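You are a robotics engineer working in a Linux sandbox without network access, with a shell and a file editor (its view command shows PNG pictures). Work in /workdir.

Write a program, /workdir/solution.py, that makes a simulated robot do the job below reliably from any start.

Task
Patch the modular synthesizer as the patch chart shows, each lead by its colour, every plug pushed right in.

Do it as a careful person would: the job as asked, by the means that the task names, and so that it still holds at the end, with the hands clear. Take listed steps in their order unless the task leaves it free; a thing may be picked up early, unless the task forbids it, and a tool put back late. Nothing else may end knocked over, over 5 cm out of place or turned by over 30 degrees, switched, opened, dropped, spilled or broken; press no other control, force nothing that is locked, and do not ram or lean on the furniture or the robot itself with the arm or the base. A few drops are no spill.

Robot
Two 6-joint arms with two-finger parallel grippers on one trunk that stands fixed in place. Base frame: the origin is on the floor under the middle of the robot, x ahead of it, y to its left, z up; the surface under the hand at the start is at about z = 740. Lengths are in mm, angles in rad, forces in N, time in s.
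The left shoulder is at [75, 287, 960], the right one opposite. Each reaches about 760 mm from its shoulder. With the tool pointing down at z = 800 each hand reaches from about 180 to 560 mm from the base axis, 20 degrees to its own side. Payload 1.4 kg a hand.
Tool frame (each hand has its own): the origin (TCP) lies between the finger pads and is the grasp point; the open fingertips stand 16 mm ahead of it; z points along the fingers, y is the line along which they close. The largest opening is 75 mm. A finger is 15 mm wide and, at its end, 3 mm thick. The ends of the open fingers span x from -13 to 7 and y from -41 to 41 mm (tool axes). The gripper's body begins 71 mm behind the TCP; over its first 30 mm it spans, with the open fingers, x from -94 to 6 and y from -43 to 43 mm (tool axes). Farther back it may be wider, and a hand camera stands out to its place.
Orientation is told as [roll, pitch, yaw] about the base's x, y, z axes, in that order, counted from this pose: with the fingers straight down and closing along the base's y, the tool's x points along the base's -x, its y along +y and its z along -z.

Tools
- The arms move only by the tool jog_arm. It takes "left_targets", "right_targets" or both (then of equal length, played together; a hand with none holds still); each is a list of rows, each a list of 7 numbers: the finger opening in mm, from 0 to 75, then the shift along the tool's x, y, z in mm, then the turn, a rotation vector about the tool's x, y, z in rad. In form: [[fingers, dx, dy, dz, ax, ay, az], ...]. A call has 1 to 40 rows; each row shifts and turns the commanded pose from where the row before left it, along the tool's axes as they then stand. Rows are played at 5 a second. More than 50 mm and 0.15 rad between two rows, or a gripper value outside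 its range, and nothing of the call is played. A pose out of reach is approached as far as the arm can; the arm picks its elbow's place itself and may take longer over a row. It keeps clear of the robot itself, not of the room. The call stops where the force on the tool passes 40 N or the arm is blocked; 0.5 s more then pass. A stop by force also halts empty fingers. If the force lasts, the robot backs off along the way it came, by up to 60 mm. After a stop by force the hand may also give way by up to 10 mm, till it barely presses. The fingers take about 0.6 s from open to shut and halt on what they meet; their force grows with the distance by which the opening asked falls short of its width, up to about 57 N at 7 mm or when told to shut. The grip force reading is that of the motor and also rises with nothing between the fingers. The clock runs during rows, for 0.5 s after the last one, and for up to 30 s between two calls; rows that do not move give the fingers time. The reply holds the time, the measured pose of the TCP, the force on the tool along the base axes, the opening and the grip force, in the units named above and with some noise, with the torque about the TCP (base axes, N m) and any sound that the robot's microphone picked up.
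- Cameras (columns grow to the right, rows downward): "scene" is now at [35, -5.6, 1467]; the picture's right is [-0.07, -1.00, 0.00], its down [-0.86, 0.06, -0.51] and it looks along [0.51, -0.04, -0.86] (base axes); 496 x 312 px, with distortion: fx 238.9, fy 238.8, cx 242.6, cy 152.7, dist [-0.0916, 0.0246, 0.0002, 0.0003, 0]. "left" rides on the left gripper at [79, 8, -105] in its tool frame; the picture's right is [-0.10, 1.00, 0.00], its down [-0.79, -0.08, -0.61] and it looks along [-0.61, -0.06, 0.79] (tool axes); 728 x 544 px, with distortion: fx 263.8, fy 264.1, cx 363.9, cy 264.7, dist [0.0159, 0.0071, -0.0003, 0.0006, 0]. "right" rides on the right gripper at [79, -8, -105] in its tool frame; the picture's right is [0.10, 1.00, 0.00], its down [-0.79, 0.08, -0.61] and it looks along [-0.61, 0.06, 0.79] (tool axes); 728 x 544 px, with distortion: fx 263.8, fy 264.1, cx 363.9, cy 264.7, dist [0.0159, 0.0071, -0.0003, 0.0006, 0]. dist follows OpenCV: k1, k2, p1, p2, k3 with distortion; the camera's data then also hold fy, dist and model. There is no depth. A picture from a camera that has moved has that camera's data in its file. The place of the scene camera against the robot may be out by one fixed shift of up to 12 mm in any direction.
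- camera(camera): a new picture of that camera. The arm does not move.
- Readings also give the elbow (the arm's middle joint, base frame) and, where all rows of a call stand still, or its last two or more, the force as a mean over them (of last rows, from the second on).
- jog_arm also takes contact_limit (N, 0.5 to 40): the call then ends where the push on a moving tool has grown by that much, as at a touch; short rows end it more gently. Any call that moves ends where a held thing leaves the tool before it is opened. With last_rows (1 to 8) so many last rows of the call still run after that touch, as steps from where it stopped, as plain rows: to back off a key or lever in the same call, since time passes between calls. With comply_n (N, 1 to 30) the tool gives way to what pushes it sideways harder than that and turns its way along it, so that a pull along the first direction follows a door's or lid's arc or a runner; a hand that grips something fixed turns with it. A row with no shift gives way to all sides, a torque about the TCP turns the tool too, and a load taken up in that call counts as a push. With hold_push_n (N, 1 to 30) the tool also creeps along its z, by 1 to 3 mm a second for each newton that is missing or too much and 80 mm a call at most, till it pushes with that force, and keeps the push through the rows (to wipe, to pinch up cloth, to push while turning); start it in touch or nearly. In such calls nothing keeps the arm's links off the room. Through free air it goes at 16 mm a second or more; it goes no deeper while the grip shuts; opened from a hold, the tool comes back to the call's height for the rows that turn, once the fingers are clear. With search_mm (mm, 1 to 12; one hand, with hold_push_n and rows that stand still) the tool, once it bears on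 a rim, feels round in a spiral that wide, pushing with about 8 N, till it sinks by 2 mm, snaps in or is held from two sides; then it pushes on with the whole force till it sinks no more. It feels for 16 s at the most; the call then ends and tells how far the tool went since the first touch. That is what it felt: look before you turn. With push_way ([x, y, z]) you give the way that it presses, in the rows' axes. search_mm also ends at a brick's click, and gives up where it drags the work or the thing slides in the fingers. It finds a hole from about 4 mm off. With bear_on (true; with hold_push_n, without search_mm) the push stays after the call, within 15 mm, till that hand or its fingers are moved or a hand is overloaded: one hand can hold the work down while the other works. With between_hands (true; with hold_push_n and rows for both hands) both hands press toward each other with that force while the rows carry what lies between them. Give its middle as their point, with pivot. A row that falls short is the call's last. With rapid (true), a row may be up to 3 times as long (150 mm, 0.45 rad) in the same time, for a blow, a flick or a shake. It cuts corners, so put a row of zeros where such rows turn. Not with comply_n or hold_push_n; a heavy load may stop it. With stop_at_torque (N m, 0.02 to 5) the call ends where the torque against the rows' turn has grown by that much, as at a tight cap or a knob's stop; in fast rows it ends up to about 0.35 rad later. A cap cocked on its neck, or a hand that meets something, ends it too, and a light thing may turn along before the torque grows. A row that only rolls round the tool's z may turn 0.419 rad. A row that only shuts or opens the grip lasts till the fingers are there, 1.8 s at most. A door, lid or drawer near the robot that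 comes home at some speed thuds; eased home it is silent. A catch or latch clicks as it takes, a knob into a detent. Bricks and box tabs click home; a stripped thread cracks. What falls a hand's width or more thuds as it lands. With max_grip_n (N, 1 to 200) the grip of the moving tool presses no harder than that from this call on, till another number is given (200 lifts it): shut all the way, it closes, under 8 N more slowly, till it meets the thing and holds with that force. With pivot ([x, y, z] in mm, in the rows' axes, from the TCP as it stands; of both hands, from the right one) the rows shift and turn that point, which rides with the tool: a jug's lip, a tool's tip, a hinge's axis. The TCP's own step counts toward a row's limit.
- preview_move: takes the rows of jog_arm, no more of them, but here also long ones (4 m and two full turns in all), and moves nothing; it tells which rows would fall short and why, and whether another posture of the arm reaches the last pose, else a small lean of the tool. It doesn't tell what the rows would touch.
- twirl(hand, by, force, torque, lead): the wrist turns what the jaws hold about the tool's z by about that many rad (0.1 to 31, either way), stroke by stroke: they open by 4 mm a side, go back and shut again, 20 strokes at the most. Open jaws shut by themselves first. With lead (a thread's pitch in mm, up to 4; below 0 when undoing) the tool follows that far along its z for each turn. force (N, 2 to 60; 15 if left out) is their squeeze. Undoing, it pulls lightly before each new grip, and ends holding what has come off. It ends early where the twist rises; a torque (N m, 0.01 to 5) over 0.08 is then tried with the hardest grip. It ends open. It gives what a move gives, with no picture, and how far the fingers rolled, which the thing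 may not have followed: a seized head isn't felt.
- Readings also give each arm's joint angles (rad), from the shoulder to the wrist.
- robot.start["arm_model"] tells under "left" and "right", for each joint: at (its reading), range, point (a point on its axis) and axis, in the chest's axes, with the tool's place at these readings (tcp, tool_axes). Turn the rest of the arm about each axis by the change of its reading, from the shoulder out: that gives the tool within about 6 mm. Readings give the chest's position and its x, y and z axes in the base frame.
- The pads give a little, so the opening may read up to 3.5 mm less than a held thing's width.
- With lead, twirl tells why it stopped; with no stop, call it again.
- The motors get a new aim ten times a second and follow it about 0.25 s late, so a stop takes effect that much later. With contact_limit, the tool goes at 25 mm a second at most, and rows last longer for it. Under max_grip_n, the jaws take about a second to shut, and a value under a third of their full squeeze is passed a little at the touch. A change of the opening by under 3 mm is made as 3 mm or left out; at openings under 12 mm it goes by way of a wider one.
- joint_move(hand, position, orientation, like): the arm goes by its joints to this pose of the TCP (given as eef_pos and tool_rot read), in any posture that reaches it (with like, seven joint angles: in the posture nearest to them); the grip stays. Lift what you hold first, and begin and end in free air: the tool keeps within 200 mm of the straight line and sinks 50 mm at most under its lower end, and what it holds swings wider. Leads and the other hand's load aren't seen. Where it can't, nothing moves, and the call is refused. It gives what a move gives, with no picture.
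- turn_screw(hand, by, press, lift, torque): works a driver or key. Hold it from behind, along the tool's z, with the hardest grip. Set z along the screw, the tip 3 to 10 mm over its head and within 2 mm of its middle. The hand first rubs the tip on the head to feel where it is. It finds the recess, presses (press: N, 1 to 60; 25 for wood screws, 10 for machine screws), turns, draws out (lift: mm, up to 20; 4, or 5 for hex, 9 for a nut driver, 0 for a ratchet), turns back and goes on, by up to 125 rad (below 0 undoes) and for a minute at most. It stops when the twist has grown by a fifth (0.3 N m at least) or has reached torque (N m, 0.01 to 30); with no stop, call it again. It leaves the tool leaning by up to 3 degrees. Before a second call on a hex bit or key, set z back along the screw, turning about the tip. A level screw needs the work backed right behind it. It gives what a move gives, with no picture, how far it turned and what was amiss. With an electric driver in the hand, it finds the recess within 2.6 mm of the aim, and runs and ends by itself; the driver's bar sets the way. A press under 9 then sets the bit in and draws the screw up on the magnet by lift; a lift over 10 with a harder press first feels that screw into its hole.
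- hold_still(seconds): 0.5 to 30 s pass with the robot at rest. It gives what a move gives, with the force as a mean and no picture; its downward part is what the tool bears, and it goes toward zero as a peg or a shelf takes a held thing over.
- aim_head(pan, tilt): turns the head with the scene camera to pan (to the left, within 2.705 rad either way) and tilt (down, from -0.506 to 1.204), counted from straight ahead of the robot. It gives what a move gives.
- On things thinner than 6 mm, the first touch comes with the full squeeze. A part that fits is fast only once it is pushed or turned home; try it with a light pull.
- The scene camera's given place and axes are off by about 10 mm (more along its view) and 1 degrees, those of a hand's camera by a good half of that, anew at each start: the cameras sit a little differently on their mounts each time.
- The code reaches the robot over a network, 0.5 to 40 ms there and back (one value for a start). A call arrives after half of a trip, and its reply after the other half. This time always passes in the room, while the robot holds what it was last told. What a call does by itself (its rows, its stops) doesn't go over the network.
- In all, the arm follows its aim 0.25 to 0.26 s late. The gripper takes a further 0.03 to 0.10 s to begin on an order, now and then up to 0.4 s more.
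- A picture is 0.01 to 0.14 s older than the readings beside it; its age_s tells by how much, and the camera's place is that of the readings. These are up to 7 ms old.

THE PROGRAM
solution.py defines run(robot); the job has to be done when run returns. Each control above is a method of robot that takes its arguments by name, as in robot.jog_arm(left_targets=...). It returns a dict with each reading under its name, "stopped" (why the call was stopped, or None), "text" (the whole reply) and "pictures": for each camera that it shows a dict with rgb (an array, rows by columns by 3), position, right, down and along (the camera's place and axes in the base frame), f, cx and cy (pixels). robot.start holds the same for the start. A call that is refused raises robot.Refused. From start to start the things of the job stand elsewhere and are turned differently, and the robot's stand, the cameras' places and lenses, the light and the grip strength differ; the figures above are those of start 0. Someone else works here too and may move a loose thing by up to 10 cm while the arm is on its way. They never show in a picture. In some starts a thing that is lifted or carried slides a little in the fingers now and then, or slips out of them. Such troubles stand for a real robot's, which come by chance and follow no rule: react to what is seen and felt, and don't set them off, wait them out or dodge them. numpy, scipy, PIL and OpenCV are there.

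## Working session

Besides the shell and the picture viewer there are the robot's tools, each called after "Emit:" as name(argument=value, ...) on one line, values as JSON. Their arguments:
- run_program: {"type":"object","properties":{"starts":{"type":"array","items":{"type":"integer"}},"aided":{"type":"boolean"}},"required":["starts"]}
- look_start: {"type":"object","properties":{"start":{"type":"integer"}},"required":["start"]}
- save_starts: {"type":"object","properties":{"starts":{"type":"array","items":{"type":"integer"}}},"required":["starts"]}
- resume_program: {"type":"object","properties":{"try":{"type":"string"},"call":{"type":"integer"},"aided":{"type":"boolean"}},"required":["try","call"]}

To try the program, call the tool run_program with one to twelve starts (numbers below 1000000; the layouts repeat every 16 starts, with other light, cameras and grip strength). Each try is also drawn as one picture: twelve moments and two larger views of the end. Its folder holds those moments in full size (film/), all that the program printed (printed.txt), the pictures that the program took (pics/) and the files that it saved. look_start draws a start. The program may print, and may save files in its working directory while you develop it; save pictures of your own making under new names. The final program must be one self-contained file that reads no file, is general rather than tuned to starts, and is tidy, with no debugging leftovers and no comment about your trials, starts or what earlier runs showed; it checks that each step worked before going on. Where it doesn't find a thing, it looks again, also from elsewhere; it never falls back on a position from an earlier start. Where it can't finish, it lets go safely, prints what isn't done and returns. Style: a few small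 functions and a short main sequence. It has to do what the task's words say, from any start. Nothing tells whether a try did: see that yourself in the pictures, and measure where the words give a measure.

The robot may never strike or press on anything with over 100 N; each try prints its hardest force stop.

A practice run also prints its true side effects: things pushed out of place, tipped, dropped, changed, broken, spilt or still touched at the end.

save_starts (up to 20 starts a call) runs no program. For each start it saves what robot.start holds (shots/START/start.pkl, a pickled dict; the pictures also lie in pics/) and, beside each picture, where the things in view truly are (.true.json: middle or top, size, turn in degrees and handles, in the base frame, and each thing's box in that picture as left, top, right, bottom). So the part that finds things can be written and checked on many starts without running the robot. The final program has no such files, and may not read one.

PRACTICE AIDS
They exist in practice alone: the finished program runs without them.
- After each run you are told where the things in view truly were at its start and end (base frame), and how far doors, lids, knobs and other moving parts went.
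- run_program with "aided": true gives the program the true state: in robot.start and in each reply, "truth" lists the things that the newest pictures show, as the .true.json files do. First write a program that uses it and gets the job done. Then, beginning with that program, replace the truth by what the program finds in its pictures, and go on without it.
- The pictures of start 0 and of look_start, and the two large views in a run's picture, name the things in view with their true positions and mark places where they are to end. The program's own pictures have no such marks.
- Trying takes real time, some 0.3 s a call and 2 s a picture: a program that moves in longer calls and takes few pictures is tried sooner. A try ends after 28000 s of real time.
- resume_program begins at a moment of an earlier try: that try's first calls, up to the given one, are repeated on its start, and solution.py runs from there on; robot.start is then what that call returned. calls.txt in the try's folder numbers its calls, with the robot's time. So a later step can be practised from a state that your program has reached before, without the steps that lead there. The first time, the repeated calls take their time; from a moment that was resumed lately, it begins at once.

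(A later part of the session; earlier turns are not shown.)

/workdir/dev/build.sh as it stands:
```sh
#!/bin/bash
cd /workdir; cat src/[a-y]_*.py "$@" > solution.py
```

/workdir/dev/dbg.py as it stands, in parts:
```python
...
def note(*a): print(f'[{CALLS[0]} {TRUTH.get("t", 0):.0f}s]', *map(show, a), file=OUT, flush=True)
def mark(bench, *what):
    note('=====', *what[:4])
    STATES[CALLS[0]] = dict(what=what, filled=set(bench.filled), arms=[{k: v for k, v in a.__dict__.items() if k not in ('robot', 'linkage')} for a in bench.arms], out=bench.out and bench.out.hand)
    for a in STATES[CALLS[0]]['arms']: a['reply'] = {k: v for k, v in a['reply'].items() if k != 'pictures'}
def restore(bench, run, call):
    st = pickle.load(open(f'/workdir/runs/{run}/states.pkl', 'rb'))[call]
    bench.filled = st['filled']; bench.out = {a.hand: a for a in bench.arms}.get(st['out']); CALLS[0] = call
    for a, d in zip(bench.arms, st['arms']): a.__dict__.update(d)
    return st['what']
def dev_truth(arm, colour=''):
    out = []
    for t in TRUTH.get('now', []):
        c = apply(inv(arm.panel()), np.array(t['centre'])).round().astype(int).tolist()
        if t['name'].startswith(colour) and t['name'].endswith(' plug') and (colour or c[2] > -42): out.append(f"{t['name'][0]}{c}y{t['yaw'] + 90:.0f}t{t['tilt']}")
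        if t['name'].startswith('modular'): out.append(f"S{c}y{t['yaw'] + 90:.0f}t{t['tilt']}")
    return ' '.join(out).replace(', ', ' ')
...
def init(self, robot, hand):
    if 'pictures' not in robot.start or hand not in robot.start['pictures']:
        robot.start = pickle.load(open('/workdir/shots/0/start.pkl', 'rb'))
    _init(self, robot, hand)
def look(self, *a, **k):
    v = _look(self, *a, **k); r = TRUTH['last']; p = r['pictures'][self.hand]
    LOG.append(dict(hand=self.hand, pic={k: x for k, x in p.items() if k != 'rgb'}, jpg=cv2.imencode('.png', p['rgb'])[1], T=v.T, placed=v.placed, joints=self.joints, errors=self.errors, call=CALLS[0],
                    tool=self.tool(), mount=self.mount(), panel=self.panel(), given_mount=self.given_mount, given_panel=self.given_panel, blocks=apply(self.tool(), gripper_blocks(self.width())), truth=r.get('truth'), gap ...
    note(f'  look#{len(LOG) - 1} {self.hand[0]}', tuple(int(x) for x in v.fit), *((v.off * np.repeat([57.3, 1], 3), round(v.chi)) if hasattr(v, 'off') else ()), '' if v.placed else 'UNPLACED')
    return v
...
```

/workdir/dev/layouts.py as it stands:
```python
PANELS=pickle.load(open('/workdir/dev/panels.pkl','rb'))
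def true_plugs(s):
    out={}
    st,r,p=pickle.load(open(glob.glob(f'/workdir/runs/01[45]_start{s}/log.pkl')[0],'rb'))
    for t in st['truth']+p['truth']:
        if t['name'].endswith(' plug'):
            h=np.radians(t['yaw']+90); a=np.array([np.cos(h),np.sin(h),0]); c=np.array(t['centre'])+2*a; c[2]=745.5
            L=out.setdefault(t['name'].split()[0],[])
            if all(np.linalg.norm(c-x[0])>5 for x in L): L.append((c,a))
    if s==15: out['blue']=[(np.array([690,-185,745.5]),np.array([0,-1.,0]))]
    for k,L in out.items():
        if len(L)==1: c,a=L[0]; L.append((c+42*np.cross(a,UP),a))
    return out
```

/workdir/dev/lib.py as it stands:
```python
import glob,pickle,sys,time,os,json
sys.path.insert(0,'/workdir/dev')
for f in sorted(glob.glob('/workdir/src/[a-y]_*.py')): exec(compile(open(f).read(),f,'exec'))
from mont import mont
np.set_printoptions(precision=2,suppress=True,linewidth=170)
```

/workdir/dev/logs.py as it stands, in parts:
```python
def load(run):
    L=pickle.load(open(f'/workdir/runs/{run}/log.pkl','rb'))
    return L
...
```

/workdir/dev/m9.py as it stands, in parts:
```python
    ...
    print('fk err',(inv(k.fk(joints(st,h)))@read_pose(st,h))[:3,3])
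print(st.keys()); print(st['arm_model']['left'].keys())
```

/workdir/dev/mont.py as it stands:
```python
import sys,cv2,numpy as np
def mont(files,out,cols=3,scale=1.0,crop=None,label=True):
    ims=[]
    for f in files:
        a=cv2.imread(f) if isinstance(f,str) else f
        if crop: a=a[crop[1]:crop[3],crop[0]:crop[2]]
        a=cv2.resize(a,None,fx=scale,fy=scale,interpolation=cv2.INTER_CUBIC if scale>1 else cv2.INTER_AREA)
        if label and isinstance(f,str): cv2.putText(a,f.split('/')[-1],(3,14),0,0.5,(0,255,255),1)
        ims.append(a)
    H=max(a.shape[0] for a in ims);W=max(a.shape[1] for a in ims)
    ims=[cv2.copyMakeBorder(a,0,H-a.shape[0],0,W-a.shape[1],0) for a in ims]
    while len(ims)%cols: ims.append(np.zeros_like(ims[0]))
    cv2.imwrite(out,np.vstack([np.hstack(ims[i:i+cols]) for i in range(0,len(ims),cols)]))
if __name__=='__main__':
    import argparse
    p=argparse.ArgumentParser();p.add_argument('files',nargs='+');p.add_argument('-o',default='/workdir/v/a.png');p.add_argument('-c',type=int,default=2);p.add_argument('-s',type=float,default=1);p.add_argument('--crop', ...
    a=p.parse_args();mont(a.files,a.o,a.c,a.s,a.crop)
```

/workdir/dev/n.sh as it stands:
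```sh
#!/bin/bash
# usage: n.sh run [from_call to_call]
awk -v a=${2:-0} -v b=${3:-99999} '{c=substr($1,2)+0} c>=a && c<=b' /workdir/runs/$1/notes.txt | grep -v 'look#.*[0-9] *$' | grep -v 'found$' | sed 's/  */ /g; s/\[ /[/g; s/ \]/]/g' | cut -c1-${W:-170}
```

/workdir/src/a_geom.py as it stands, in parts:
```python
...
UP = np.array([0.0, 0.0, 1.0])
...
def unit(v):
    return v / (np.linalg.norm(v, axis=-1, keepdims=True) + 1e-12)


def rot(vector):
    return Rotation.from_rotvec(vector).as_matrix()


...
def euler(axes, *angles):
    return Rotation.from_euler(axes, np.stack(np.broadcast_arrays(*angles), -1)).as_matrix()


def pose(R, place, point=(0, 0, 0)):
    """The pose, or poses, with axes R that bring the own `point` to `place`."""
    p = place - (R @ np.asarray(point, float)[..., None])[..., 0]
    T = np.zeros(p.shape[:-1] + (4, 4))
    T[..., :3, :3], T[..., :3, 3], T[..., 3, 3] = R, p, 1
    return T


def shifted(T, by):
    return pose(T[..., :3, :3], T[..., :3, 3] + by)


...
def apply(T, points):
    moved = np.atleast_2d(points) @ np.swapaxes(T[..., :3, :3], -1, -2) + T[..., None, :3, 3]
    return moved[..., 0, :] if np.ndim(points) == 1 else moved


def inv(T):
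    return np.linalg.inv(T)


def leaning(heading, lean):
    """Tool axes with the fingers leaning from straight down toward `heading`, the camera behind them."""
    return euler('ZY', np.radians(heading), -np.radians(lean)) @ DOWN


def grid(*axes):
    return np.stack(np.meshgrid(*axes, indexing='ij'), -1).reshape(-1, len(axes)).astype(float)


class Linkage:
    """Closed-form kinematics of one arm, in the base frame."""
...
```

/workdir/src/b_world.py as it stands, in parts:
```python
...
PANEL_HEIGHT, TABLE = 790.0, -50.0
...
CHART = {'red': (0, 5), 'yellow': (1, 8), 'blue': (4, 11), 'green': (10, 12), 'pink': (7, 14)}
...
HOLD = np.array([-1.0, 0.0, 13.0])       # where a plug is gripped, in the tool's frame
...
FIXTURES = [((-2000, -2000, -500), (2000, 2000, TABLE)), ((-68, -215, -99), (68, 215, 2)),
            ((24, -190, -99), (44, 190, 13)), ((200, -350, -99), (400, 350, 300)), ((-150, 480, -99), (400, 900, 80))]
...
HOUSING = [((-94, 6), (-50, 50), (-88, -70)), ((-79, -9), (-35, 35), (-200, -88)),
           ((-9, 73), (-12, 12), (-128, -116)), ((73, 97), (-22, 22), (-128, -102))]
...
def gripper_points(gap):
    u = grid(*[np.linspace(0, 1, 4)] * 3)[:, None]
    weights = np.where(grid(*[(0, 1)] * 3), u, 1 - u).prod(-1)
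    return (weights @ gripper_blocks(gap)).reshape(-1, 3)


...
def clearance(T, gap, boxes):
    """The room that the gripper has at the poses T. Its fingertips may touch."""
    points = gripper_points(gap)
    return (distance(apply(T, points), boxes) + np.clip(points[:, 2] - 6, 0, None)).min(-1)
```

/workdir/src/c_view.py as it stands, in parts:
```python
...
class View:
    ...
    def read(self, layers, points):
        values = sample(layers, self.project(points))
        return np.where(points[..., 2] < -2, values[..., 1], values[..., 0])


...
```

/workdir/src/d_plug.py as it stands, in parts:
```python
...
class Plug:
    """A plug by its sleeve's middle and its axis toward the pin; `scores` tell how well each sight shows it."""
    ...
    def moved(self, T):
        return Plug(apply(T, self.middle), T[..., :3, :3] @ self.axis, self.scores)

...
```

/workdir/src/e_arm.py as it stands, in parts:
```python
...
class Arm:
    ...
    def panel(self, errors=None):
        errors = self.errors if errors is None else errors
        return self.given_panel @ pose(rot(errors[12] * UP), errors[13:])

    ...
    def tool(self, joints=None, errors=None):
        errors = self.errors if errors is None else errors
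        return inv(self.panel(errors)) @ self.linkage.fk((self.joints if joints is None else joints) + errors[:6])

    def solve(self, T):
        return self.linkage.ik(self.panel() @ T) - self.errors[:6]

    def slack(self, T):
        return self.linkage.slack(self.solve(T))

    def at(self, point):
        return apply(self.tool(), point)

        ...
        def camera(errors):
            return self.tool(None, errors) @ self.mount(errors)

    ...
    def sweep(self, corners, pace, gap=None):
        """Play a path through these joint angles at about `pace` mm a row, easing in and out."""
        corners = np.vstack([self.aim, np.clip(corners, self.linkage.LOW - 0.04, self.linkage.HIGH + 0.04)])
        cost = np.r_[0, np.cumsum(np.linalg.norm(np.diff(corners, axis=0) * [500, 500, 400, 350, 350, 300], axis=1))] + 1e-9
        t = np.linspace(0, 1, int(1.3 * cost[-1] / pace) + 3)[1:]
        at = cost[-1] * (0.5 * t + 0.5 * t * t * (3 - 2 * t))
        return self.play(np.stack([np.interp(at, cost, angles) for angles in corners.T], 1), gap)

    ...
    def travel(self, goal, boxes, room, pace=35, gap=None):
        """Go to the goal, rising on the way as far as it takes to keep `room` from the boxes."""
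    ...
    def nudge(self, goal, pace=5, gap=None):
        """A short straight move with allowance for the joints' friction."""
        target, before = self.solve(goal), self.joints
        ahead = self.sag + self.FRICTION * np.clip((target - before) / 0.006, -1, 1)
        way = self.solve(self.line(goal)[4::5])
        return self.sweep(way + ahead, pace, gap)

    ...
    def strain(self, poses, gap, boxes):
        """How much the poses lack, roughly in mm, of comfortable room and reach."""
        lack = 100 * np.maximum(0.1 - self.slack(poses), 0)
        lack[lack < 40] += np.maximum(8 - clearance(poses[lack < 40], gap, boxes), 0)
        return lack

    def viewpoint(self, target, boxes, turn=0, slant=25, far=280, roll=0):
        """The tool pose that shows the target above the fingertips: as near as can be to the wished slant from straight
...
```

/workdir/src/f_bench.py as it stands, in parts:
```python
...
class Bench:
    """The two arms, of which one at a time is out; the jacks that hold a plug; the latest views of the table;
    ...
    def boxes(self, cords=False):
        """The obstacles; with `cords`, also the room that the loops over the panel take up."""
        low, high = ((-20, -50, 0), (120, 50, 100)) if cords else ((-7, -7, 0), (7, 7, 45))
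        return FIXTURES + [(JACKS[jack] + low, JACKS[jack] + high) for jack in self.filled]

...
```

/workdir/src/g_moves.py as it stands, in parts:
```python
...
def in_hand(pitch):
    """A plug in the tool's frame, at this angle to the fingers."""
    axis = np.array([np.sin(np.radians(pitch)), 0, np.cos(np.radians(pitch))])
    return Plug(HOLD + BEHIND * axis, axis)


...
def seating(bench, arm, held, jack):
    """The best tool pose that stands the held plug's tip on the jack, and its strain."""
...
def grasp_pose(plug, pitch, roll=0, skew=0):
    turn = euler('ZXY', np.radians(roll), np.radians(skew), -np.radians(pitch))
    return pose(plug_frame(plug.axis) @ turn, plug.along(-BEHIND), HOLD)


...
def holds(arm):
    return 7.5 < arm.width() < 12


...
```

Emit:
resume_program(try="024_start4", call=40, aided=true)

```text
start 4: the program ran to its end; ended at 135 s after 25 calls; force stops 0; side effects: sy pink lead b is still touched; picture: runs/026_start4/film.png
truly, at the start (base frame, mm): red patch lead middle [412.0, 19.0, 743.0]; red plug middle [405.0, -77.0, 745.0], turned 163.0 degrees; red plug middle [365.0, -65.0, 745.0], turned 164.0 degrees; yellow patch lead middle [339.0, 203.0, 743.0]; yellow plug middle [352.0, 299.0, 745.0], turned -20.0 degrees; yellow plug middle [391.0, 284.0, 745.0], turned -20.0 degrees; blue patch lead middle [698.0, -86.0, 743.0]; blue plug middle [683.0, -184.0, 745.0], turned 155.0 degrees; green patch lead middle [376.0, 103.0, 743.0]; green plug middle [381.0, 200.0, 745.0], turned -15.0 degrees; green plug middle [421.0, 189.0, 745.0], turned -15.0 degrees; pink patch lead middle [505.0, -181.0, 743.0]; pink plug middle [469.0, -271.0, 745.0], turned 146.0 degrees; pink plug middle [434.0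, -248.0, 745.0], turned 146.0 degrees; roller cap middle [310.0, 346.0, 746.0], turned -90.0 degrees; modular synthesizer middle [539.0, 2.0, 770.0], turned -90.0 degrees
truly, at the end (base frame, mm): red patch lead middle [412.0, 19.0, 743.0]; red plug middle [405.0, -77.0, 745.0], turned 163.0 degrees; red plug middle [365.0, -65.0, 745.0], turned 164.0 degrees; yellow patch lead middle [339.0, 203.0, 743.0]; yellow plug middle [352.0, 299.0, 745.0], turned -20.0 degrees; yellow plug middle [391.0, 284.0, 745.0], turned -20.0 degrees; blue patch lead middle [698.0, -86.0, 743.0]; blue plug middle [683.0, -184.0, 745.0], turned 155.0 degrees; blue plug middle [645.0, -166.0, 745.0], turned 155.0 degrees; green patch lead middle [376.0, 103.0, 743.0]; green plug middle [381.0, 200.0, 745.0], turned -15.0 degrees; green plug middle [421.0, 189.0, 745.0], turned -15.0 degrees; pink patch lead middle [462.0, -189.0, 907.0]; pink plug middle [492.0, -211.0, 748.0], turned 45.0 degrees; pink plug middle [428.0, -193.0, 1056.0], turned 107.0 degrees; modular synthesizer middle [537.0, 4.0, 776.0], turned -91.0 degrees
real s 46 cpu 3
```

```bash
cd /workdir && W=200 dev/n.sh 026_start4 | grep -v look#
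```

```text
[40 0s] 024_start4 0 [-105.7 -246.4 -45.5]
[42 103s] lean 35
[43 108s] ===== up
[45 111s] [-102.2 -188.5 132.9] [0.2 0. -4.3] p[18 -272 -46]y-66t90 p[-98 -190 130]y198t77 S[8 -2 -22]y0t0
[46 113s] [-103.9 -189.5 142.7] [-1. -0.4 -7.6] p[21 -264 -46]y-65t91 p[-101 -191 140]y198t78 S[8 -2 -22]y0t0
[48 115s] [-107. -190.5 152.6] [0.4 0.4 -7.7] p[22 -253 -46]y-68t93 p[-104 -192 150]y198t79 S[8 -2 -22]y0t0
[49 117s] [-107. -190.9 164.3] [-1. -0.3 -7.5] p[21 -241 -46]y-62t93 p[-104 -193 161]y198t80 S[8 -2 -22]y0t0
[51 119s] [-110.8 -192.2 175.7] [-0.7 -0.9 -9.] p[6 -240 -46]y-65t93 p[-108 -194 173]y198t81 S[8 -2 -22]y0t0
[53 121s] [-111.8 -193.7 186.2] [-0.7 0.2 -13.8] p[-13 -242 -46]y-84t92 p[-109 -195 183]y197t82 S[8 -2 -22]y0t0
[55 123s] [-113. -193.3 193.2] [-0.5 -0.1 -15.5] p[-24 -241 -47]y-89t90 p[-110 -196 190]y197t84 S[8 -1 -21]y0t1
[57 125s] [-112. -192.8 207.4] [-1.4 -0.4 -13.4] p[-23 -229 -47]y-74t90 p[-109 -195 204]y197t86 S[6 0 -18]y-1t4
[59 128s] [-105.1 -191.1 233.1] [-2.1 -1.2 -9.1] p[-24 -219 -47]y126t90 p[-102 -193 230]y197t84 S[9 -1 -19]y0t1
[61 130s] [-104. -191.9 247.1] [-0.8 -0.4 -9.4] p[-26 -220 -47]y135t90 p[-101 -193 244]y197t84 S[9 -1 -19]y1t1
[63 133s] [-103.8 -192.2 260.3] [0.3 -0.2 -11.1] p[-31 -218 -45]y137t80 p[-100 -194 257]y197t84 S[9 -1 -17]y0t1
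[65 135s] [-107.8 -193.7 267.5] [-2.1 -0.6 -14.7] p[-42 -215 -44]y135t75 p[-105 -196 264]y197t87 S[6 0 -16]y-1t3
```

```bash
cd /workdir && cat > dev/x2.py <<'E'

def run(robot):
    bench = Bench(robot)
    name, call, colour = open('/workdir/dev/resume.txt').read().split()
    restore(bench, name, int(call))
    left, arm = bench.arms
    arm.nudge(shifted(arm.tool(), 60 * UP), 12)
    left.travel(left.viewpoint(np.array([-70., -110, 0]), bench.boxes(), 20, 50, 380), bench.boxes(), 40, 60, 75)
    foot = apply(inv(arm.panel()), arm.linkage.foot)
    place = np.array([-72., -180, 130]); way = place - foot
    for lean in (15, 25, 35, 45, 55, 65):
        R = leaning(np.degrees(np.arctan2(way[1], way[0])), lean)
        if arm.slack(pose(R, place + 290 * UP, HOLD)) > 0: break
    note('lean', lean)
    arm.travel(pose(R, place, HOLD), bench.boxes(), 30, 20)
    mark(bench, 'up')
    for k in range(9):
        arm.sweep([arm.solve(pose(R, place + (50 + 30 * k) * UP, HOLD))], 8)
        left.look()
        note('   ', arm.at(HOLD), np.array(arm.reply['right_wrist_force']), dev_truth(arm, colour))
        if not holds(arm): break
E
dev/build.sh dev/x2.py dev/dbg.py; echo 024_start4 40 pink > dev/resume.txt
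cat > dev/last.sh <<'E'
#!/bin/bash
# notes of the newest run folder
cd /workdir; r=$(ls -t runs | head -1); echo $r; dev/n.sh $r "$@"
E
chmod +x dev/last.sh
```

```text
(no output)
```

Emit:
resume_program(try="024_start4", call=40, aided=true)

```text
start 4: the program ran to its end; ended at 144 s after 21 calls; force stops 0; side effects: sy pink lead b is still touched; picture: runs/027_start4/film.png
truly, at the start (base frame, mm): red patch lead middle [412.0, 19.0, 743.0]; red plug middle [405.0, -77.0, 745.0], turned 163.0 degrees; red plug middle [365.0, -65.0, 745.0], turned 164.0 degrees; yellow patch lead middle [339.0, 203.0, 743.0]; yellow plug middle [352.0, 299.0, 745.0], turned -20.0 degrees; yellow plug middle [391.0, 284.0, 745.0], turned -20.0 degrees; blue patch lead middle [698.0, -86.0, 743.0]; blue plug middle [683.0, -184.0, 745.0], turned 155.0 degrees; green patch lead middle [376.0, 103.0, 743.0]; green plug middle [381.0, 200.0, 745.0], turned -15.0 degrees; green plug middle [421.0, 189.0, 745.0], turned -15.0 degrees; pink patch lead middle [505.0, -181.0, 743.0]; pink plug middle [469.0, -271.0, 745.0], turned 146.0 degrees; pink plug middle [434.0, -248.0, 745.0], turned 146.0 degrees; roller cap middle [310.0, 346.0, 746.0], turned -90.0 degrees; modular synthesizer middle [539.0, 2.0, 770.0], turned -90.0 degrees
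truly, at the end (base frame, mm): red patch lead middle [412.0, 19.0, 743.0]; red plug middle [405.0, -77.0, 745.0], turned 163.0 degrees; red plug middle [365.0, -65.0, 745.0], turned 164.0 degrees; yellow patch lead middle [339.0, 203.0, 743.0]; yellow plug middle [352.0, 299.0, 745.0], turned -20.0 degrees; yellow plug middle [391.0, 284.0, 745.0], turned -20.0 degrees; blue patch lead middle [698.0, -86.0, 743.0]; blue plug middle [683.0, -184.0, 745.0], turned 155.0 degrees; blue plug middle [645.0, -166.0, 745.0], turned 155.0 degrees; green patch lead middle [376.0, 103.0, 743.0]; green plug middle [381.0, 200.0, 745.0], turned -15.0 degrees; green plug middle [421.0, 189.0, 745.0], turned -15.0 degrees; pink patch lead middle [507.0, -155.0, 1087.0]; pink plug middle [521.0, -185.0, 937.0], turned -79.0 degrees; pink plug middle [464.0, -180.0, 1208.0], turned 109.0 degrees; modular synthesizer middle [538.0, 3.0, 770.0], turned -90.0 degrees
real s 55 cpu 3
```

```bash
cd /workdir && W=200 dev/last.sh | grep -v look#; echo 024_start5 41 red > dev/resume.txt
```

```text
027_start4
[42 103s] lean 55
[43 110s] ===== up
[45 114s] [-96.2 -186.3 136.5] [-0.2 -0.3 -5.8] p[18 -262 -46]y-70t91 p[-93 -187 133]y199t60 S[8 -2 -22]y0t0
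[47 118s] [-102.6 -188.5 153.3] [0.5 -0.7 -6.7] p[18 -246 -46]y-72t94 p[-100 -190 149]y199t63 S[8 -2 -22]y0t0
[49 120s] [-106.5 -190.4 173.9] [1.4 0.9 -8.8] p[-1 -241 -46]y-72t92 p[-104 -192 169]y199t66 S[8 -2 -22]y0t0
[51 124s] [-115.4 -194.3 189.7] [-0.1 0.6 -16.2] p[-24 -241 -46]y-85t89 p[-113 -195 185]y198t70 S[8 -1 -20]y0t2
[53 127s] [-108.4 -192.5 227.8] [-2.2 -0.6 -10.9] p[-14 -212 -47]y144t90 p[-106 -194 223]y198t70 S[10 -2 -19]y1t1
[55 131s] [-71.1 -182.5 322.5] [0.5 1. -0.9] p[4 -150 49]y13t42 p[-67 -183 320]y199t55 S[7 -1 -22]y0t0
[57 135s] [-72.4 -183.3 358.] [-1.8 -0.3 -1.4] p[-40 -172 82]y17t49 p[-69 -183 356]y199t54 S[7 -1 -22]y0t0
[59 139s] [-72. -183.9 389.4] [-2.6 -0.7 -3.2] p[-15 -179 115]y12t49 p[-69 -183 387]y199t54 S[7 -1 -22]y0t0
[61 144s] [-71.9 -183.2 418.5] [-1.2 -0.3 -1.9] p[-12 -189 145]y11t52 p[-69 -183 416]y199t54 S[7 -1 -22]y0t0
```

Emit:
resume_program(try="024_start5", call=41, aided=true)

```text
start 5: the program ran to its end; ended at 146 s after 22 calls; force stops 0; side effects: sy red lead b is still touched; picture: runs/028_start5/film.png
truly, at the start (base frame, mm): red patch lead middle [466.0, -186.0, 742.0]; red plug middle [481.0, -282.0, 745.0], turned 176.0 degrees; red plug middle [439.0, -279.0, 745.0], turned 176.0 degrees; yellow patch lead middle [387.0, 193.0, 743.0]; yellow plug middle [361.0, 286.0, 745.0], turned 3.0 degrees; yellow plug middle [403.0, 289.0, 745.0], turned 3.0 degrees; blue patch lead middle [662.0, -101.0, 743.0]; blue plug middle [681.0, -197.0, 745.0], turned 179.0 degrees; blue plug middle [639.0, -196.0, 745.0], turned 179.0 degrees; green patch lead middle [383.0, -4.0, 744.0]; green plug middle [387.0, 94.0, 745.0], turned -15.0 degrees; green plug middle [428.0, 82.0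, 745.0], turned -15.0 degrees; pink patch lead middle [350.0, -50.0, 743.0]; pink plug middle [321.0, -142.0, 745.0], turned 152.0 degrees; pink plug middle [285.0, -122.0, 745.0], turned 151.0 degrees; modular synthesizer middle [525.0, -19.0, 770.0], turned -90.0 degrees
truly, at the end (base frame, mm): red patch lead middle [473.0, -184.0, 1096.0]; red plug middle [500.0, -216.0, 940.0], turned -49.0 degrees; red plug middle [448.0, -199.0, 1202.0], turned 114.0 degrees; yellow patch lead middle [387.0, 193.0, 743.0]; yellow plug middle [361.0, 286.0, 745.0], turned 3.0 degrees; yellow plug middle [403.0, 289.0, 745.0], turned 3.0 degrees; blue patch lead middle [662.0, -101.0, 743.0]; blue plug middle [681.0, -197.0, 745.0], turned 179.0 degrees; blue plug middle [639.0, -196.0, 745.0], turned 179.0 degrees; green patch lead middle [383.0, -4.0, 744.0]; green plug middle [387.0, 94.0, 745.0], turned -15.0 degrees; green plug middle [428.0, 82.0, 745.0], turned -15.0 degrees; pink patch lead middle [350.0, -50.0, 743.0]; pink plug middle [321.0, -142.0, 745.0], turned 152.0 degrees; pink plug middle [285.0, -122.0, 745.0], turned 151.0 degrees; modular synthesizer middle [509.0, -14.0, 770.0], turned -95.0 degrees
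real s 66 cpu 3
```

```bash
cd /workdir && W=200 dev/last.sh | grep -v look#
```

```text
028_start5
[43 103s] lean 55
[45 114s] ===== up
[47 118s] [-88.9 -182.6 145.1] [-0.1 0.6 -5.3] r[-14 -241 -42]y141t95 r[-98 -182 138]y205t11 S[-5 -2 -19]y0t0
[49 121s] [-99.5 -185.5 156.4] [1.6 -0.6 -8.9] r[-26 -242 -43]y129t94 r[-110 -185 149]y204t15 S[-5 -2 -19]y0t0
[51 124s] [-113.5 -189.6 164.3] [1.6 0.1 -15.3] r[-46 -239 -43]y105t92 r[-125 -190 157]y204t21 S[-10 0 -18]y-2t0
[53 127s] [-95.2 -185.7 219.9] [-0.5 -0.5 -7.6] r[-55 -212 -44]y141t90 r[-106 -186 213]y204t16 S[-14 1 -16]y-3t1
[55 130s] [-102.1 -190.3 237.5] [-1.9 -0.6 -11.4] r[-56 -212 -42]y144t80 r[-113 -192 230]y203t20 S[-12 1 -14]y-2t1
[57 134s] [-108.3 -192.1 251.6] [-2.7 -0.7 -12.9] r[-81 -210 -38]y147t66 r[-120 -194 244]y203t25 S[-15 2 -10]y-5t9
[59 137s] [-71.4 -181.2 359.1] [-1.1 -1.2 -1.9] r[-113 -142 90]y39t25 r[-81 -182 354]y204t9 S[-21 3 -19]y-5t0
[61 141s] [-71.6 -181. 388.5] [-0.6 -0.8 -1.7] r[-51 -169 114]y42t22 r[-81 -182 383]y204t9 S[-21 3 -19]y-5t0
[63 146s] [-71.8 -181.4 419.] [-1. -0.3 -2.6] r[-30 -199 151]y41t31 r[-82 -182 413]y204t9 S[-21 3 -19]y-5t0
```

```bash
cd /workdir
cat > dev/x2.py <<'E'
import time
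def run(robot):
    for burst in range(7):
        pts = []
        for k in range(4):
            r = robot.camera(camera='scene')
            pts += [t['centre'] for t in r['truth'] if t['name'] == 'red plug' and t['centre'][2] < 1100]
            t = robot.hold_still(seconds=0.7)['time_s']
        note(t, np.array(pts).tolist())
        robot.hold_still(seconds=2)
E
dev/build.sh dev/x2.py dev/dbg.py; tail -1 runs/028_start5/calls.txt
```

```text
63 146.2 s camera
```

Emit:
resume_program(try="028_start5", call=59, aided=true)

```text
start 5: the program ran to its end; ended at 189 s after 63 calls; force stops 0; side effects: sy red lead b is still touched; picture: runs/029_start5/film.png
truly, at the start (base frame, mm): red patch lead middle [466.0, -186.0, 742.0]; red plug middle [481.0, -282.0, 745.0], turned 176.0 degrees; red plug middle [439.0, -279.0, 745.0], turned 176.0 degrees; yellow patch lead middle [387.0, 193.0, 743.0]; yellow plug middle [361.0, 286.0, 745.0], turned 3.0 degrees; yellow plug middle [403.0, 289.0, 745.0], turned 3.0 degrees; blue patch lead middle [662.0, -101.0, 743.0]; blue plug middle [681.0, -197.0, 745.0], turned 179.0 degrees; blue plug middle [639.0, -196.0, 745.0], turned 179.0 degrees; green patch lead middle [383.0, -4.0, 744.0]; green plug middle [387.0, 94.0, 745.0], turned -15.0 degrees; green plug middle [428.0, 82.0, 745.0], turned -15.0 degrees; pink patch lead middle [350.0, -50.0, 743.0]; pink plug middle [321.0, -142.0, 745.0], turned 152.0 degrees; pink plug middle [285.0, -122.0, 745.0], turned 151.0 degrees; modular synthesizer middle [525.0, -19.0, 770.0], turned -90.0 degrees
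truly, at the end (base frame, mm): red patch lead middle [465.0, -178.0, 1037.0]; red plug middle [476.0, -201.0, 877.0], turned -50.0 degrees; red plug middle [449.0, -198.0, 1144.0], turned 114.0 degrees; yellow patch lead middle [387.0, 193.0, 743.0]; yellow plug middle [361.0, 286.0, 745.0], turned 3.0 degrees; yellow plug middle [403.0, 289.0, 745.0], turned 3.0 degrees; blue patch lead middle [662.0, -101.0, 743.0]; blue plug middle [681.0, -197.0, 745.0], turned 179.0 degrees; blue plug middle [639.0, -196.0, 745.0], turned 179.0 degrees; green patch lead middle [383.0, -4.0, 744.0]; green plug middle [387.0, 94.0, 745.0], turned -15.0 degrees; green plug middle [428.0, 82.0, 745.0], turned -15.0 degrees; pink patch lead middle [350.0, -50.0, 743.0]; pink plug middle [321.0, -142.0, 745.0], turned 152.0 degrees; pink plug middle [285.0, -122.0, 745.0], turned 151.0 degrees; modular synthesizer middle [509.0, -14.0, 770.0], turned -95.0 degrees
real s 39 cpu 1
```

```bash
cd /workdir && W=200 dev/last.sh | grep -v look#
```

```text
029_start5
[8 142s] 142.2 [[446.0, -169.0, 873.0], [561.0, -233.0, 900.0], [524.0, -240.0, 889.0], [432.0, -189.0, 875.0]]
[17 150s] 149.6 [[517.0, -227.0, 885.0], [455.0, -190.0, 875.0], [469.0, -197.0, 875.0], [474.0, -200.0, 876.0]]
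[26 157s] 157.0 [[475.0, -201.0, 876.0], [475.0, -201.0, 876.0], [475.0, -201.0, 876.0], [475.0, -201.0, 876.0]]
[35 164s] 164.4 [[475.0, -201.0, 876.0], [475.0, -201.0, 876.0], [476.0, -201.0, 876.0], [476.0, -201.0, 876.0]]
[44 172s] 171.8 [[476.0, -201.0, 876.0], [476.0, -201.0, 876.0], [476.0, -201.0, 876.0], [476.0, -201.0, 876.0]]
[53 179s] 179.1 [[476.0, -201.0, 877.0], [476.0, -201.0, 877.0], [476.0, -201.0, 877.0], [476.0, -201.0, 877.0]]
[62 186s] 186.5 [[476.0, -201.0, 877.0], [476.0, -201.0, 877.0], [476.0, -201.0, 877.0], [476.0, -201.0, 877.0]]
```

```bash
cd /workdir
python3 - <<'E'
exec(open('/workdir/dev/lib.py').read()); exec(open('/workdir/dev/layouts.py').read())
print(type(PANELS), PANELS[0] if not isinstance(PANELS,dict) else list(PANELS.items())[0])
E
```

```text
<class 'dict'> (0, array([[  1.  ,   0.02,   0.  , 536.  ],
       [ -0.02,   1.  ,   0.  , -40.  ],
       [  0.  ,   0.  ,   1.  , 786.  ],
       [  0.  ,   0.  ,   0.  ,   1.  ]]))
```

```bash
cd /workdir && cat > dev/t3.py <<'E'
exec(open('/workdir/dev/lib.py').read()); exec(open('/workdir/dev/layouts.py').read())
class R: start=pickle.load(open('/workdir/shots/0/start.pkl','rb'))
b=Bench(R)
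for s in range(16):
    P=PANELS[s].copy(); P[2,3]=790
    for a in b.arms: a.given_panel=P
    out=f'{s:2d} ({P[0,3]:.0f},{P[1,3]:.0f},{np.degrees(np.arctan2(P[1,0],P[0,0])):.0f}) '
    for colour,L in true_plugs(s).items():
        best=[]
        for c,ax in L:
            plug=Plug(c,ax).moved(inv(P))
            ang=grid(range(45,136,15),range(-32,33,8),[-40,-20,0,20,40,140,160,180,200,220])
            for a in b.arms:
                st=a.strain(grasp_pose(plug,*ang.T),26,FIXTURES)+np.abs(ang[:,1])/8+20*np.sin(np.radians(ang[:,2]))**2
                i=st.argmin(); best.append((st[i],a.hand[0],ang[i].astype(int).tolist(),plug.middle[:2].round().astype(int).tolist()))
        m=min(best)
        if m[0]>4: out+=f'{colour} {m[0]:.0f} {m[1]}{m[2]}@{m[3]} '
    print(out.replace(', ',' '))
order=['blue','red','yellow','pink','green']
for s in range(16):
    P=PANELS[s].copy(); P[2,3]=790
    for a in b.arms: a.given_panel=P
    out=f'{s:2d} '
    for pitch in (45,52,60):
        b.filled=set(); row=[]
        for colour in order:
            opts=[]
            for j1,j2 in (CHART[colour],CHART[colour][::-1]):
                for a1,a2 in (b.arms,b.arms[::-1]):
                    f=set(b.filled); c1=seating(b,a1,in_hand(pitch),j1)[1]; b.filled=f|{j1}; c2=seating(b,a2,in_hand(pitch),j2)[1]; b.filled=f
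                    opts.append((max(c1,c2),f'{a1.hand[0]}{j1}'))
            row.append('%.0f%s'%min(opts)); b.filled|=set(CHART[colour])
        out+=f' | {pitch}: '+' '.join(row)
    print(out)
E
python3 dev/t3.py
```

```text
 0 (536,-40,-1) blue 13 r[75 32 180]@[165 -43] 
 1 (526,-86,0) blue 10 r[90 32 180]@[153 -76] 
 2 (494,-38,0) blue 7 r[75 16 200]@[147 -96] 
 3 (525,36,2) 
 4 (539,2,0) blue 4 r[135 0 -20]@[143 -188] 
 5 (525,-19,0) blue 6 r[90 24 180]@[156 -180] 
 6 (538,114,2) blue 24 l[135 32 180]@[145 -138] 
 7 (538,17,2) blue 8 r[135 8 -20]@[141 -215] 
 8 (540,-41,-5) blue 14 r[120 32 0]@[147 -7] 
 9 (562,62,0) blue 35 l[120 32 180]@[89 -62] 
10 (527,36,-5) blue 6 r[90 24 180]@[138 -174] 
11 (513,-44,-2) 
12 (545,15,3) blue 18 r[90 32 180]@[137 -140] 
13 (525,-30,-2) blue 13 r[75 32 180]@[172 -45] 
14 (487,326,50) 
15 (541,29,4) blue 9 r[75 16 180]@[92 -221] 
 0  | 45: 0l11 0l5 0l8 0l7 0l10 | 52: 0l11 1l5 1l1 0l7 0l10 | 60: 0l11 1l5 1l1 0l7 0l10
 1  | 45: 0l4 0l5 0l8 0l7 0l10 | 52: 0l4 1l5 1l1 0l7 0l10 | 60: 0l4 0l5 2l8 0l7 0l10
 2  | 45: 0l4 0l5 0l8 0l7 0l10 | 52: 0l4 1l5 1l1 0l7 0l10 | 60: 0l4 1l5 2l1 0l7 0l10
 3  | 45: 0l11 1l5 0l8 0l7 0l10 | 52: 0l11 1l5 1l1 0l7 0l10 | 60: 0l11 1l5 1l1 0l7 0l10
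 4  | 45: 0l4 1l5 0l8 0l7 0l10 | 52: 0l4 1l5 1l1 0l7 0l10 | 60: 0l4 1l5 1l1 0l7 0l10
 5  | 45: 0l4 0l5 0l8 0l14 0l10 | 52: 0l4 1l5 1l1 0l7 0l10 | 60: 0l4 1l5 1l1 0l7 0l10
 6  | 45: 0l4 45l0 0l1 0l7 0l10 | 52: 0l4 7l0 0l1 0l7 0l10 | 60: 0l4 7l0 0l1 0l7 0l10
 7  | 45: 0l4 1l5 0l8 0l7 0l10 | 52: 0l4 1l5 1l1 0l7 0l10 | 60: 0l4 1l5 1l1 0l7 0l10
 8  | 45: 0l11 1l5 0l8 0l7 0l10 | 52: 0l11 1l5 1l1 0l7 0l10 | 60: 0l11 1l5 1l1 0l7 0l10
 9  | 45: 0l11 8l0 0l1 0l7 0l10 | 52: 0l11 7l0 0l1 0l7 0l10 | 60: 0l11 2l5 0l1 0l7 0l10
10  | 45: 0l11 6l0 0l1 0l14 0l10 | 52: 0l11 1l5 0l1 0l14 0l10 | 60: 0l11 2l5 0l1 0l14 0l10
11  | 45: 0l4 0l5 0l8 0l7 0l10 | 52: 0l4 1l5 1l1 0l7 0l10 | 60: 0l4 1l5 1l1 0l7 0l10
12  | 45: 0l4 1l5 0l8 0l7 0l10 | 52: 0l4 1l5 1l1 0l7 0l10 | 60: 0l4 1l5 1l1 0l7 0l10
13  | 45: 0l4 1l5 0l8 0l7 0l10 | 52: 0l4 1l5 1l1 0l7 0l10 | 60: 0l4 1l5 1l1 0l7 0l10
14  | 45: 80l11 108l5 97l8 72l14 70l12 | 52: 59l11 85l5 75l8 51l14 49l12 | 60: 12l11 64l5 54l8 0l14 0l12
15  | 45: 0l4 1l5 0l8 0l14 0l10 | 52: 0l4 1l5 1l1 0l7 0l10 | 60: 0l4 1l5 1l1 0l7 0l10
```

```bash
cd /workdir && cat > dev/t3.py <<'E'
exec(open('/workdir/dev/lib.py').read()); exec(open('/workdir/dev/layouts.py').read())
class R: start=pickle.load(open('/workdir/shots/0/start.pkl','rb'))
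am=R.start['arm_model']['left']; print([j['range'] for j in am['joints']] if 'joints' in am else am)
b=Bench(R)
for s in range(16):
    P=PANELS[s].copy(); P[2,3]=790
    for a in b.arms: a.given_panel=P
    for colour,L in true_plugs(s).items():
        if colour!='blue' and s!=14: continue
        out=f'{s:2d} {colour} '
        for c,ax in L:
            plug=Plug(c,ax).moved(inv(P)); out+=f'| {plug.middle[:2].round()} {np.degrees(np.arctan2(*plug.axis[1::-1])):.0f} '
            ang=grid(range(40,141,10),range(-60,61,4),[-40,-30,-15,0,15,30,40,140,150,165,180,195,210,220])
            for a in b.arms:
                T=grasp_pose(plug,*ang.T); ok=(a.slack(T)>0.03); ok[ok]&=clearance(T[ok],22,FIXTURES)>3
                tilt=np.degrees(np.arcsin(np.abs(T[:,2,1])))
                if ok.any():
                    i=np.argmin(tilt+np.abs(np.sin(np.radians(ang[:,2])))*15+1000*~ok); out+=f'{a.hand[0]}{tilt[i]:.0f}{ang[i].astype(int).tolist()} '
        print(out.replace(', ',' '))
E
python3 dev/t3.py
```

```text
{'at': [0.68452, 0.13177, 0.0, 1.49121, 1.51355, 1.57481, 0.67911], 'range': [[-2.58309, 3.01942], [-1.53589, 2.05949], [0.0, 0.0], [0.03491, 3.05433], [-1.53589, 1.53589], [0.03491, 3.10669], [-2.05949, 2.05949]], 'point': [[60.0, 300.0, -40.9], [75.5, 287.3, 0.0], [75.5, 287.3, 0.0], [102.3, 265.4, 261.7], [294.3, 108.7, 308.9], [325.2, 83.5, 235.1], [294.8, 108.5, 199.6]], 'axis': [[0.0, 0.0, -1.0], [0.6323, 0.7747, 0.0], [0.0, 0.0, 0.0], [0.6323, 0.7747, 0.0], [0.6323, 0.7747, 0.0], [0.7747, -0.6323, 0.0052], [-0.0066, 0.0002, 1.0]], 'slides': [False, False, False, False, False, False, False], 'tcp': [251.7, 108.7, 68.3], 'tool_axes': [[-1.0, 0.0054, -0.0066], [0.0054, 1.0, -0.0001], [0.0066, -0.0002, -1.0]]}
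 0 blue | [165. -43.] -94 | [123. -40.] -94 
 1 blue | [153. -76.] -68 r28[90 28 180] | [114. -91.] -68 
 2 blue | [ 184. -115.] -118 r27[80 28 195] | [147. -96.] -118 r4[140 4 15] 
 3 blue | [  26. -269.] -75 r0[100 0 0] | [ -11. -280.] -76 r0[90 0 0] 
 4 blue | [ 143. -188.] -115 r0[130 0 -30] | [ 105. -170.] -115 
 5 blue | [ 156. -180.] -91 r7[130 8 -30] | [ 114. -179.] -91 
 6 blue | [ 145. -138.] -84 | [ 104. -141.] -84 
 7 blue | [ 141. -215.] -103 r0[140 0 -30] | [ 100. -205.] -103 
 8 blue | [147.  -7.] -85 | [105. -11.] -85 
 9 blue | [130. -72.] -104 | [ 89. -62.] -104 
10 blue | [ 179. -164.] -76 r31[100 32 165] | [ 138. -174.] -76 r0[140 0 -30] 
11 blue | [ 172. -190.] -76 r14[80 16 150] | [ 132. -201.] -76 r0[140 0 -30] 
12 blue | [ 137. -140.] -92 | [  95. -139.] -92 
13 blue | [172. -45.] -88 | [130. -47.] -88 
14 red | [-116. -257.] -125 l0[120 0 195] r0[140 0 -40] | [-150. -232.] -127 l0[120 0 180] r0[130 0 -30] 
14 yellow | [-230.  112.] 104 l0[60 0 0] r0[60 0 -15] | [-189.  123.] 104 l0[60 0 0] r0[140 0 150] 
14 blue | [ 163. -105.] -91 l12[120 12 195] | [ 122. -105.] -91 l0[140 0 180] 
14 green | [-76. 271.] 102 l0[140 0 0] | [-37. 283.] 106 l0[140 0 0] 
14 pink | [-186.  -53.] -110 l0[70 0 180] r0[140 0 0] | [-225.  -39.] -110 l0[70 0 180] r0[140 0 0] 
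15 blue | [ 134. -224.] -94 r0[140 0 -40] | [  92. -221.] -94 r7[140 -8 -30] 
```

```bash
cd /workdir && cat > dev/t3.py <<'E'
exec(open('/workdir/dev/lib.py').read()); exec(open('/workdir/dev/layouts.py').read())
HOUSING[0]=((-94,6),(-43,43),(-101,-71)); gripper_points.cache_clear()
FIX=[FIXTURES[0],((-66,-215,-99),(66,215,1)),((24,-190,-99),(44,190,11))]
class R: start=pickle.load(open('/workdir/shots/0/start.pkl','rb'))
b=Bench(R); Linkage.LOW[2]=0.5
ang=grid(range(-90,91,10),range(10,71,5),range(-180,180,10))
Rs=leaning(ang[:,0],ang[:,1])@euler('Z',np.radians(ang[:,2]))
def lead(L):
    (c1,a),(c2,_)=L[:2]; mid=(c1+c2)/2; n=unit(c1-c2)
    if n[0]<0: n=-n
    return {'farplug':(mid+21*n,a),'far70':(mid+21*n-70*a,a),'far120':(mid+21*n-120*a,a),'bend':(mid-152*a,n),'inU':(mid-125*a,n),'inU0':(mid-40*a,n),'near120':(mid-21*n-120*a,a),'nearplug':(mid-21*n,a)}
for s in (0,1,6,8,9,12,13):
    P=PANELS[s].copy(); P[2,3]=790
    for a in b.arms: a.given_panel=P
    out=f'{s:2d} '
    for name,(c,ax) in lead(true_plugs(s)['blue']).items():
        p=Plug(c,ax).moved(inv(P)); p.middle[2]=TABLE+2
        T=pose(Rs,p.middle,(0,0,14)); out+=f'| {name} '
        best=(-99,''); pin=(99,'')
        for a in b.arms:
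            ok=np.flatnonzero(a.slack(T)>0)
            if not len(ok): continue
            room=clearance(T[ok],2,FIX); best=max(best,(room.max(),a.hand[0]))
            room=clearance(T[ok],16,FIX); tilt=np.degrees(np.arcsin(np.abs(T[ok,2,1]))); g=(room>0)&(np.abs(T[ok,:3,1]@p.axis)<0.65)
            if g.any(): pin=min(pin,(tilt[g].min(),a.hand[0]))
        out+=f'{best[0]:.0f}{best[1]} t{pin[0]:.0f}{pin[1]} '
    print(out)
E
time python3 dev/t3.py
```

```text
 0 | farplug 5r t34r | far70 2r t99 | far120 3l t99 | bend 4l t99 | inU 4l t99 | inU0 3r t99 | near120 3l t30l | nearplug 6r t22r 
 1 | farplug 7r t14r | far70 7r t14r | far120 4r t99 | bend -10r t99 | inU -3r t99 | inU0 7r t0r | near120 -13r t99 | nearplug 8r t0r 
 6 | farplug -0r t99 | far70 3l t29l | far120 7l t8l | bend 5l t0l | inU 5l t10l | inU0 -3l t99 | near120 -3l t99 | nearplug -3r t99 
 8 | farplug 4r t24r | far70 -1r t99 | far120 0l t99 | bend -1l t99 | inU -2l t99 | inU0 -1r t99 | near120 -8l t99 | nearplug 0r t99 
 9 | farplug -8r t99 | far70 -2l t99 | far120 3l t40l | bend 3l t99 | inU 0l t99 | inU0 -6l t99 | near120 -0l t99 | nearplug -14r t99 
12 | farplug 3r t0r | far70 0r t99 | far120 -1l t99 | bend 0l t99 | inU -3l t99 | inU0 0r t99 | near120 -8l t99 | nearplug -2r t99 
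13 | farplug 5r t14r | far70 5r t40r | far120 5l t40l | bend 4l t26l | inU 4l t99 | inU0 5r t33r | near120 3l t22l | nearplug 7r t7r 
real	0m15.696s
user	0m12.650s
sys	0m3.145s
```

```bash
cd /workdir && python3 - <<'E'
s=open('dev/t3.py').read()
s=s.replace("for s in (0,1,6,8,9,12,13):\n    P=PANELS[s].copy(); P[2,3]=790","for shift,s in [(a,b) for a in (0,40) for b in (0,6,8,9,12,13)]:\n    P=PANELS[s].copy(); P[2,3]=790; P[0,3]-=shift")
s=s.replace("room=clearance(T[ok],2,FIX); best","room=np.where(clearance(T[ok],2,FIX[:1])>0,clearance(T[ok],2,FIX[1:]),-50); best")
s=s.replace("pin=min(pin,(tilt[g].min(),a.hand[0]))","pin=min(pin,(tilt[g].min(),a.hand[0]+(str(ang[ok][g][tilt[g].argmin()].astype(int).tolist()) if 'plug' in name else '')))")
s=s.replace("'near120':(mid-21*n-120*a,a),","").replace("'far70':(mid+21*n-70*a,a),","").replace("print(out)","print(out.replace(', ',' '))")
open('dev/t3.py','w').write(s)
E
python3 dev/t3.py
```

```text
 0 | farplug 16r t34r[-10 35 80] | far120 11l t99 | bend 7l t99 | inU 7l t99 | inU0 6r t99 | nearplug 6r t22r[50 35 -40] 
 6 | farplug -0r t99 | far120 10l t8l | bend 6l t0l | inU 7l t10l | inU0 -3l t99 | nearplug -3r t99 
 8 | farplug 7r t24r[50 40 -40] | far120 0l t99 | bend -1l t99 | inU -2l t99 | inU0 -1r t99 | nearplug 0r t99 
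 9 | farplug -8r t99 | far120 4l t40l | bend 5l t99 | inU 0l t99 | inU0 -6l t99 | nearplug -14r t99 
12 | farplug 5r t0r[50 50 0] | far120 -1l t99 | bend 0l t99 | inU -3l t99 | inU0 0r t99 | nearplug -2r t99 
13 | farplug 22r t14r[50 45 -20] | far120 14l t40l | bend 8l t26l | inU 7l t99 | inU0 14r t33r | nearplug 10r t7r[70 45 -10] 
 0 | farplug 49r t0r[50 50 0] | far120 36l t99 | bend 41l t99 | inU 33l t99 | inU0 37r t34r | nearplug 28r t0r[70 50 0] 
 6 | farplug 25r t40r[20 40 90] | far120 36l t0l | bend 26l t0l | inU 26l t10l | inU0 24l t33l | nearplug 13r t0r[60 45 0] 
 8 | farplug 37r t7r[50 45 -10] | far120 21l t8l | bend 14l t26l | inU 15l t30l | inU0 26r t40l | nearplug 21r t0r[70 45 0] 
 9 | farplug 11r t40r[20 40 90] | far120 33l t40l | bend 29l t99 | inU 27l t99 | inU0 12l t99 | nearplug 3r t30l[-20 30 -90] 
12 | farplug 27r t0r[50 50 0] | far120 25l t40l | bend 24l t33l | inU 20l t40r | inU0 19r t30r | nearplug 16r t0r[50 50 0] 
13 | farplug 60r t8r[50 50 -10] | far120 42l t40l | bend 36l t26l | inU 36l t30l | inU0 42r t30r | nearplug 35r t0r[60 40 0] 
```

```bash
cd /workdir && cat > dev/t3.py <<'E'
exec(open('/workdir/dev/lib.py').read()); exec(open('/workdir/dev/layouts.py').read())
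HOUSING[0]=((-94,6),(-43,43),(-101,-71)); gripper_points.cache_clear()
FIX=[FIXTURES[0],((-66,-215,-99),(66,215,1)),((24,-190,-99),(44,190,11))]
class R: start=pickle.load(open('/workdir/shots/0/start.pkl','rb'))
b=Bench(R); Linkage.LOW[2]=0.52
ang=grid(range(-90,91,5),range(10,56,5),range(-180,180,10))
Rs=leaning(ang[:,0],ang[:,1])@euler('Z',np.radians(ang[:,2])); Rs,ang=Rs[np.abs(Rs[:,2,1])<0.36],ang[np.abs(Rs[:,2,1])<0.36]
for s in (0,1,2,5,6,8,9,12,13):
    out=f'{s:2d} '
    for turn in (0,4,8,12,16,20):
        P=PANELS[s].copy(); P[2,3]=790; P=P@pose(rot(-np.radians(turn)*UP),np.array([0,185.,0]),(0,185,0))
        for a in b.arms: a.given_panel=P
        best=(-99,'')
        for k,(c,ax) in enumerate(true_plugs(s)['blue']):
            p=Plug(c,ax).moved(inv(P)); T=pose(Rs,p.middle,HOLD)
            for a in b.arms:
                ok=np.flatnonzero((a.slack(T)>0.02)&(np.abs(T[:,:3,1]@p.axis)<0.65)); ok=ok[clearance(T[ok],24,FIX[:1])>1] if len(ok) else ok
                if len(ok):
                    room=clearance(T[ok],24,FIX[1:]); i=ok[room.argmax()]
                    best=max(best,(room.max(),f'{a.hand[0]}{k}{ang[i].astype(int).tolist()}s{np.degrees(np.arcsin(abs(T[i,:3,1]@p.axis))):.0f}'))
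        out+=f'| {turn}: {best[0]:.0f}{best[1]} '
        if best[0]>12: break
    print(out.replace(', ',' '))
E
python3 dev/t3.py
```

```text
 0 | 0: 10r0[55 50 -20]s17 | 4: 31r0[60 50 -20]s16 
 1 | 0: 16r0[60 40 -30]s27 
 2 | 0: 41r0[60 40 -30]s21 
 5 | 0: 21r0[65 50 -20]s10 
 6 | 0: -3r0[45 50 -20]s36 | 4: 11r0[50 50 -20]s35 | 8: 33r0[55 50 -20]s34 
 8 | 0: 7r0[65 50 -20]s16 | 4: 17r0[65 50 -10]s27 
 9 | 0: -20r1[50 40 -30]s2 | 4: -11r1[70 50 -20]s3 | 8: -1r1[70 45 -20]s0 | 12: 25r0[55 50 -20]s19 
12 | 0: 3r0[40 40 -20]s32 | 4: 15r0[50 40 -30]s17 
13 | 0: 17r0[55 50 -20]s23 
```

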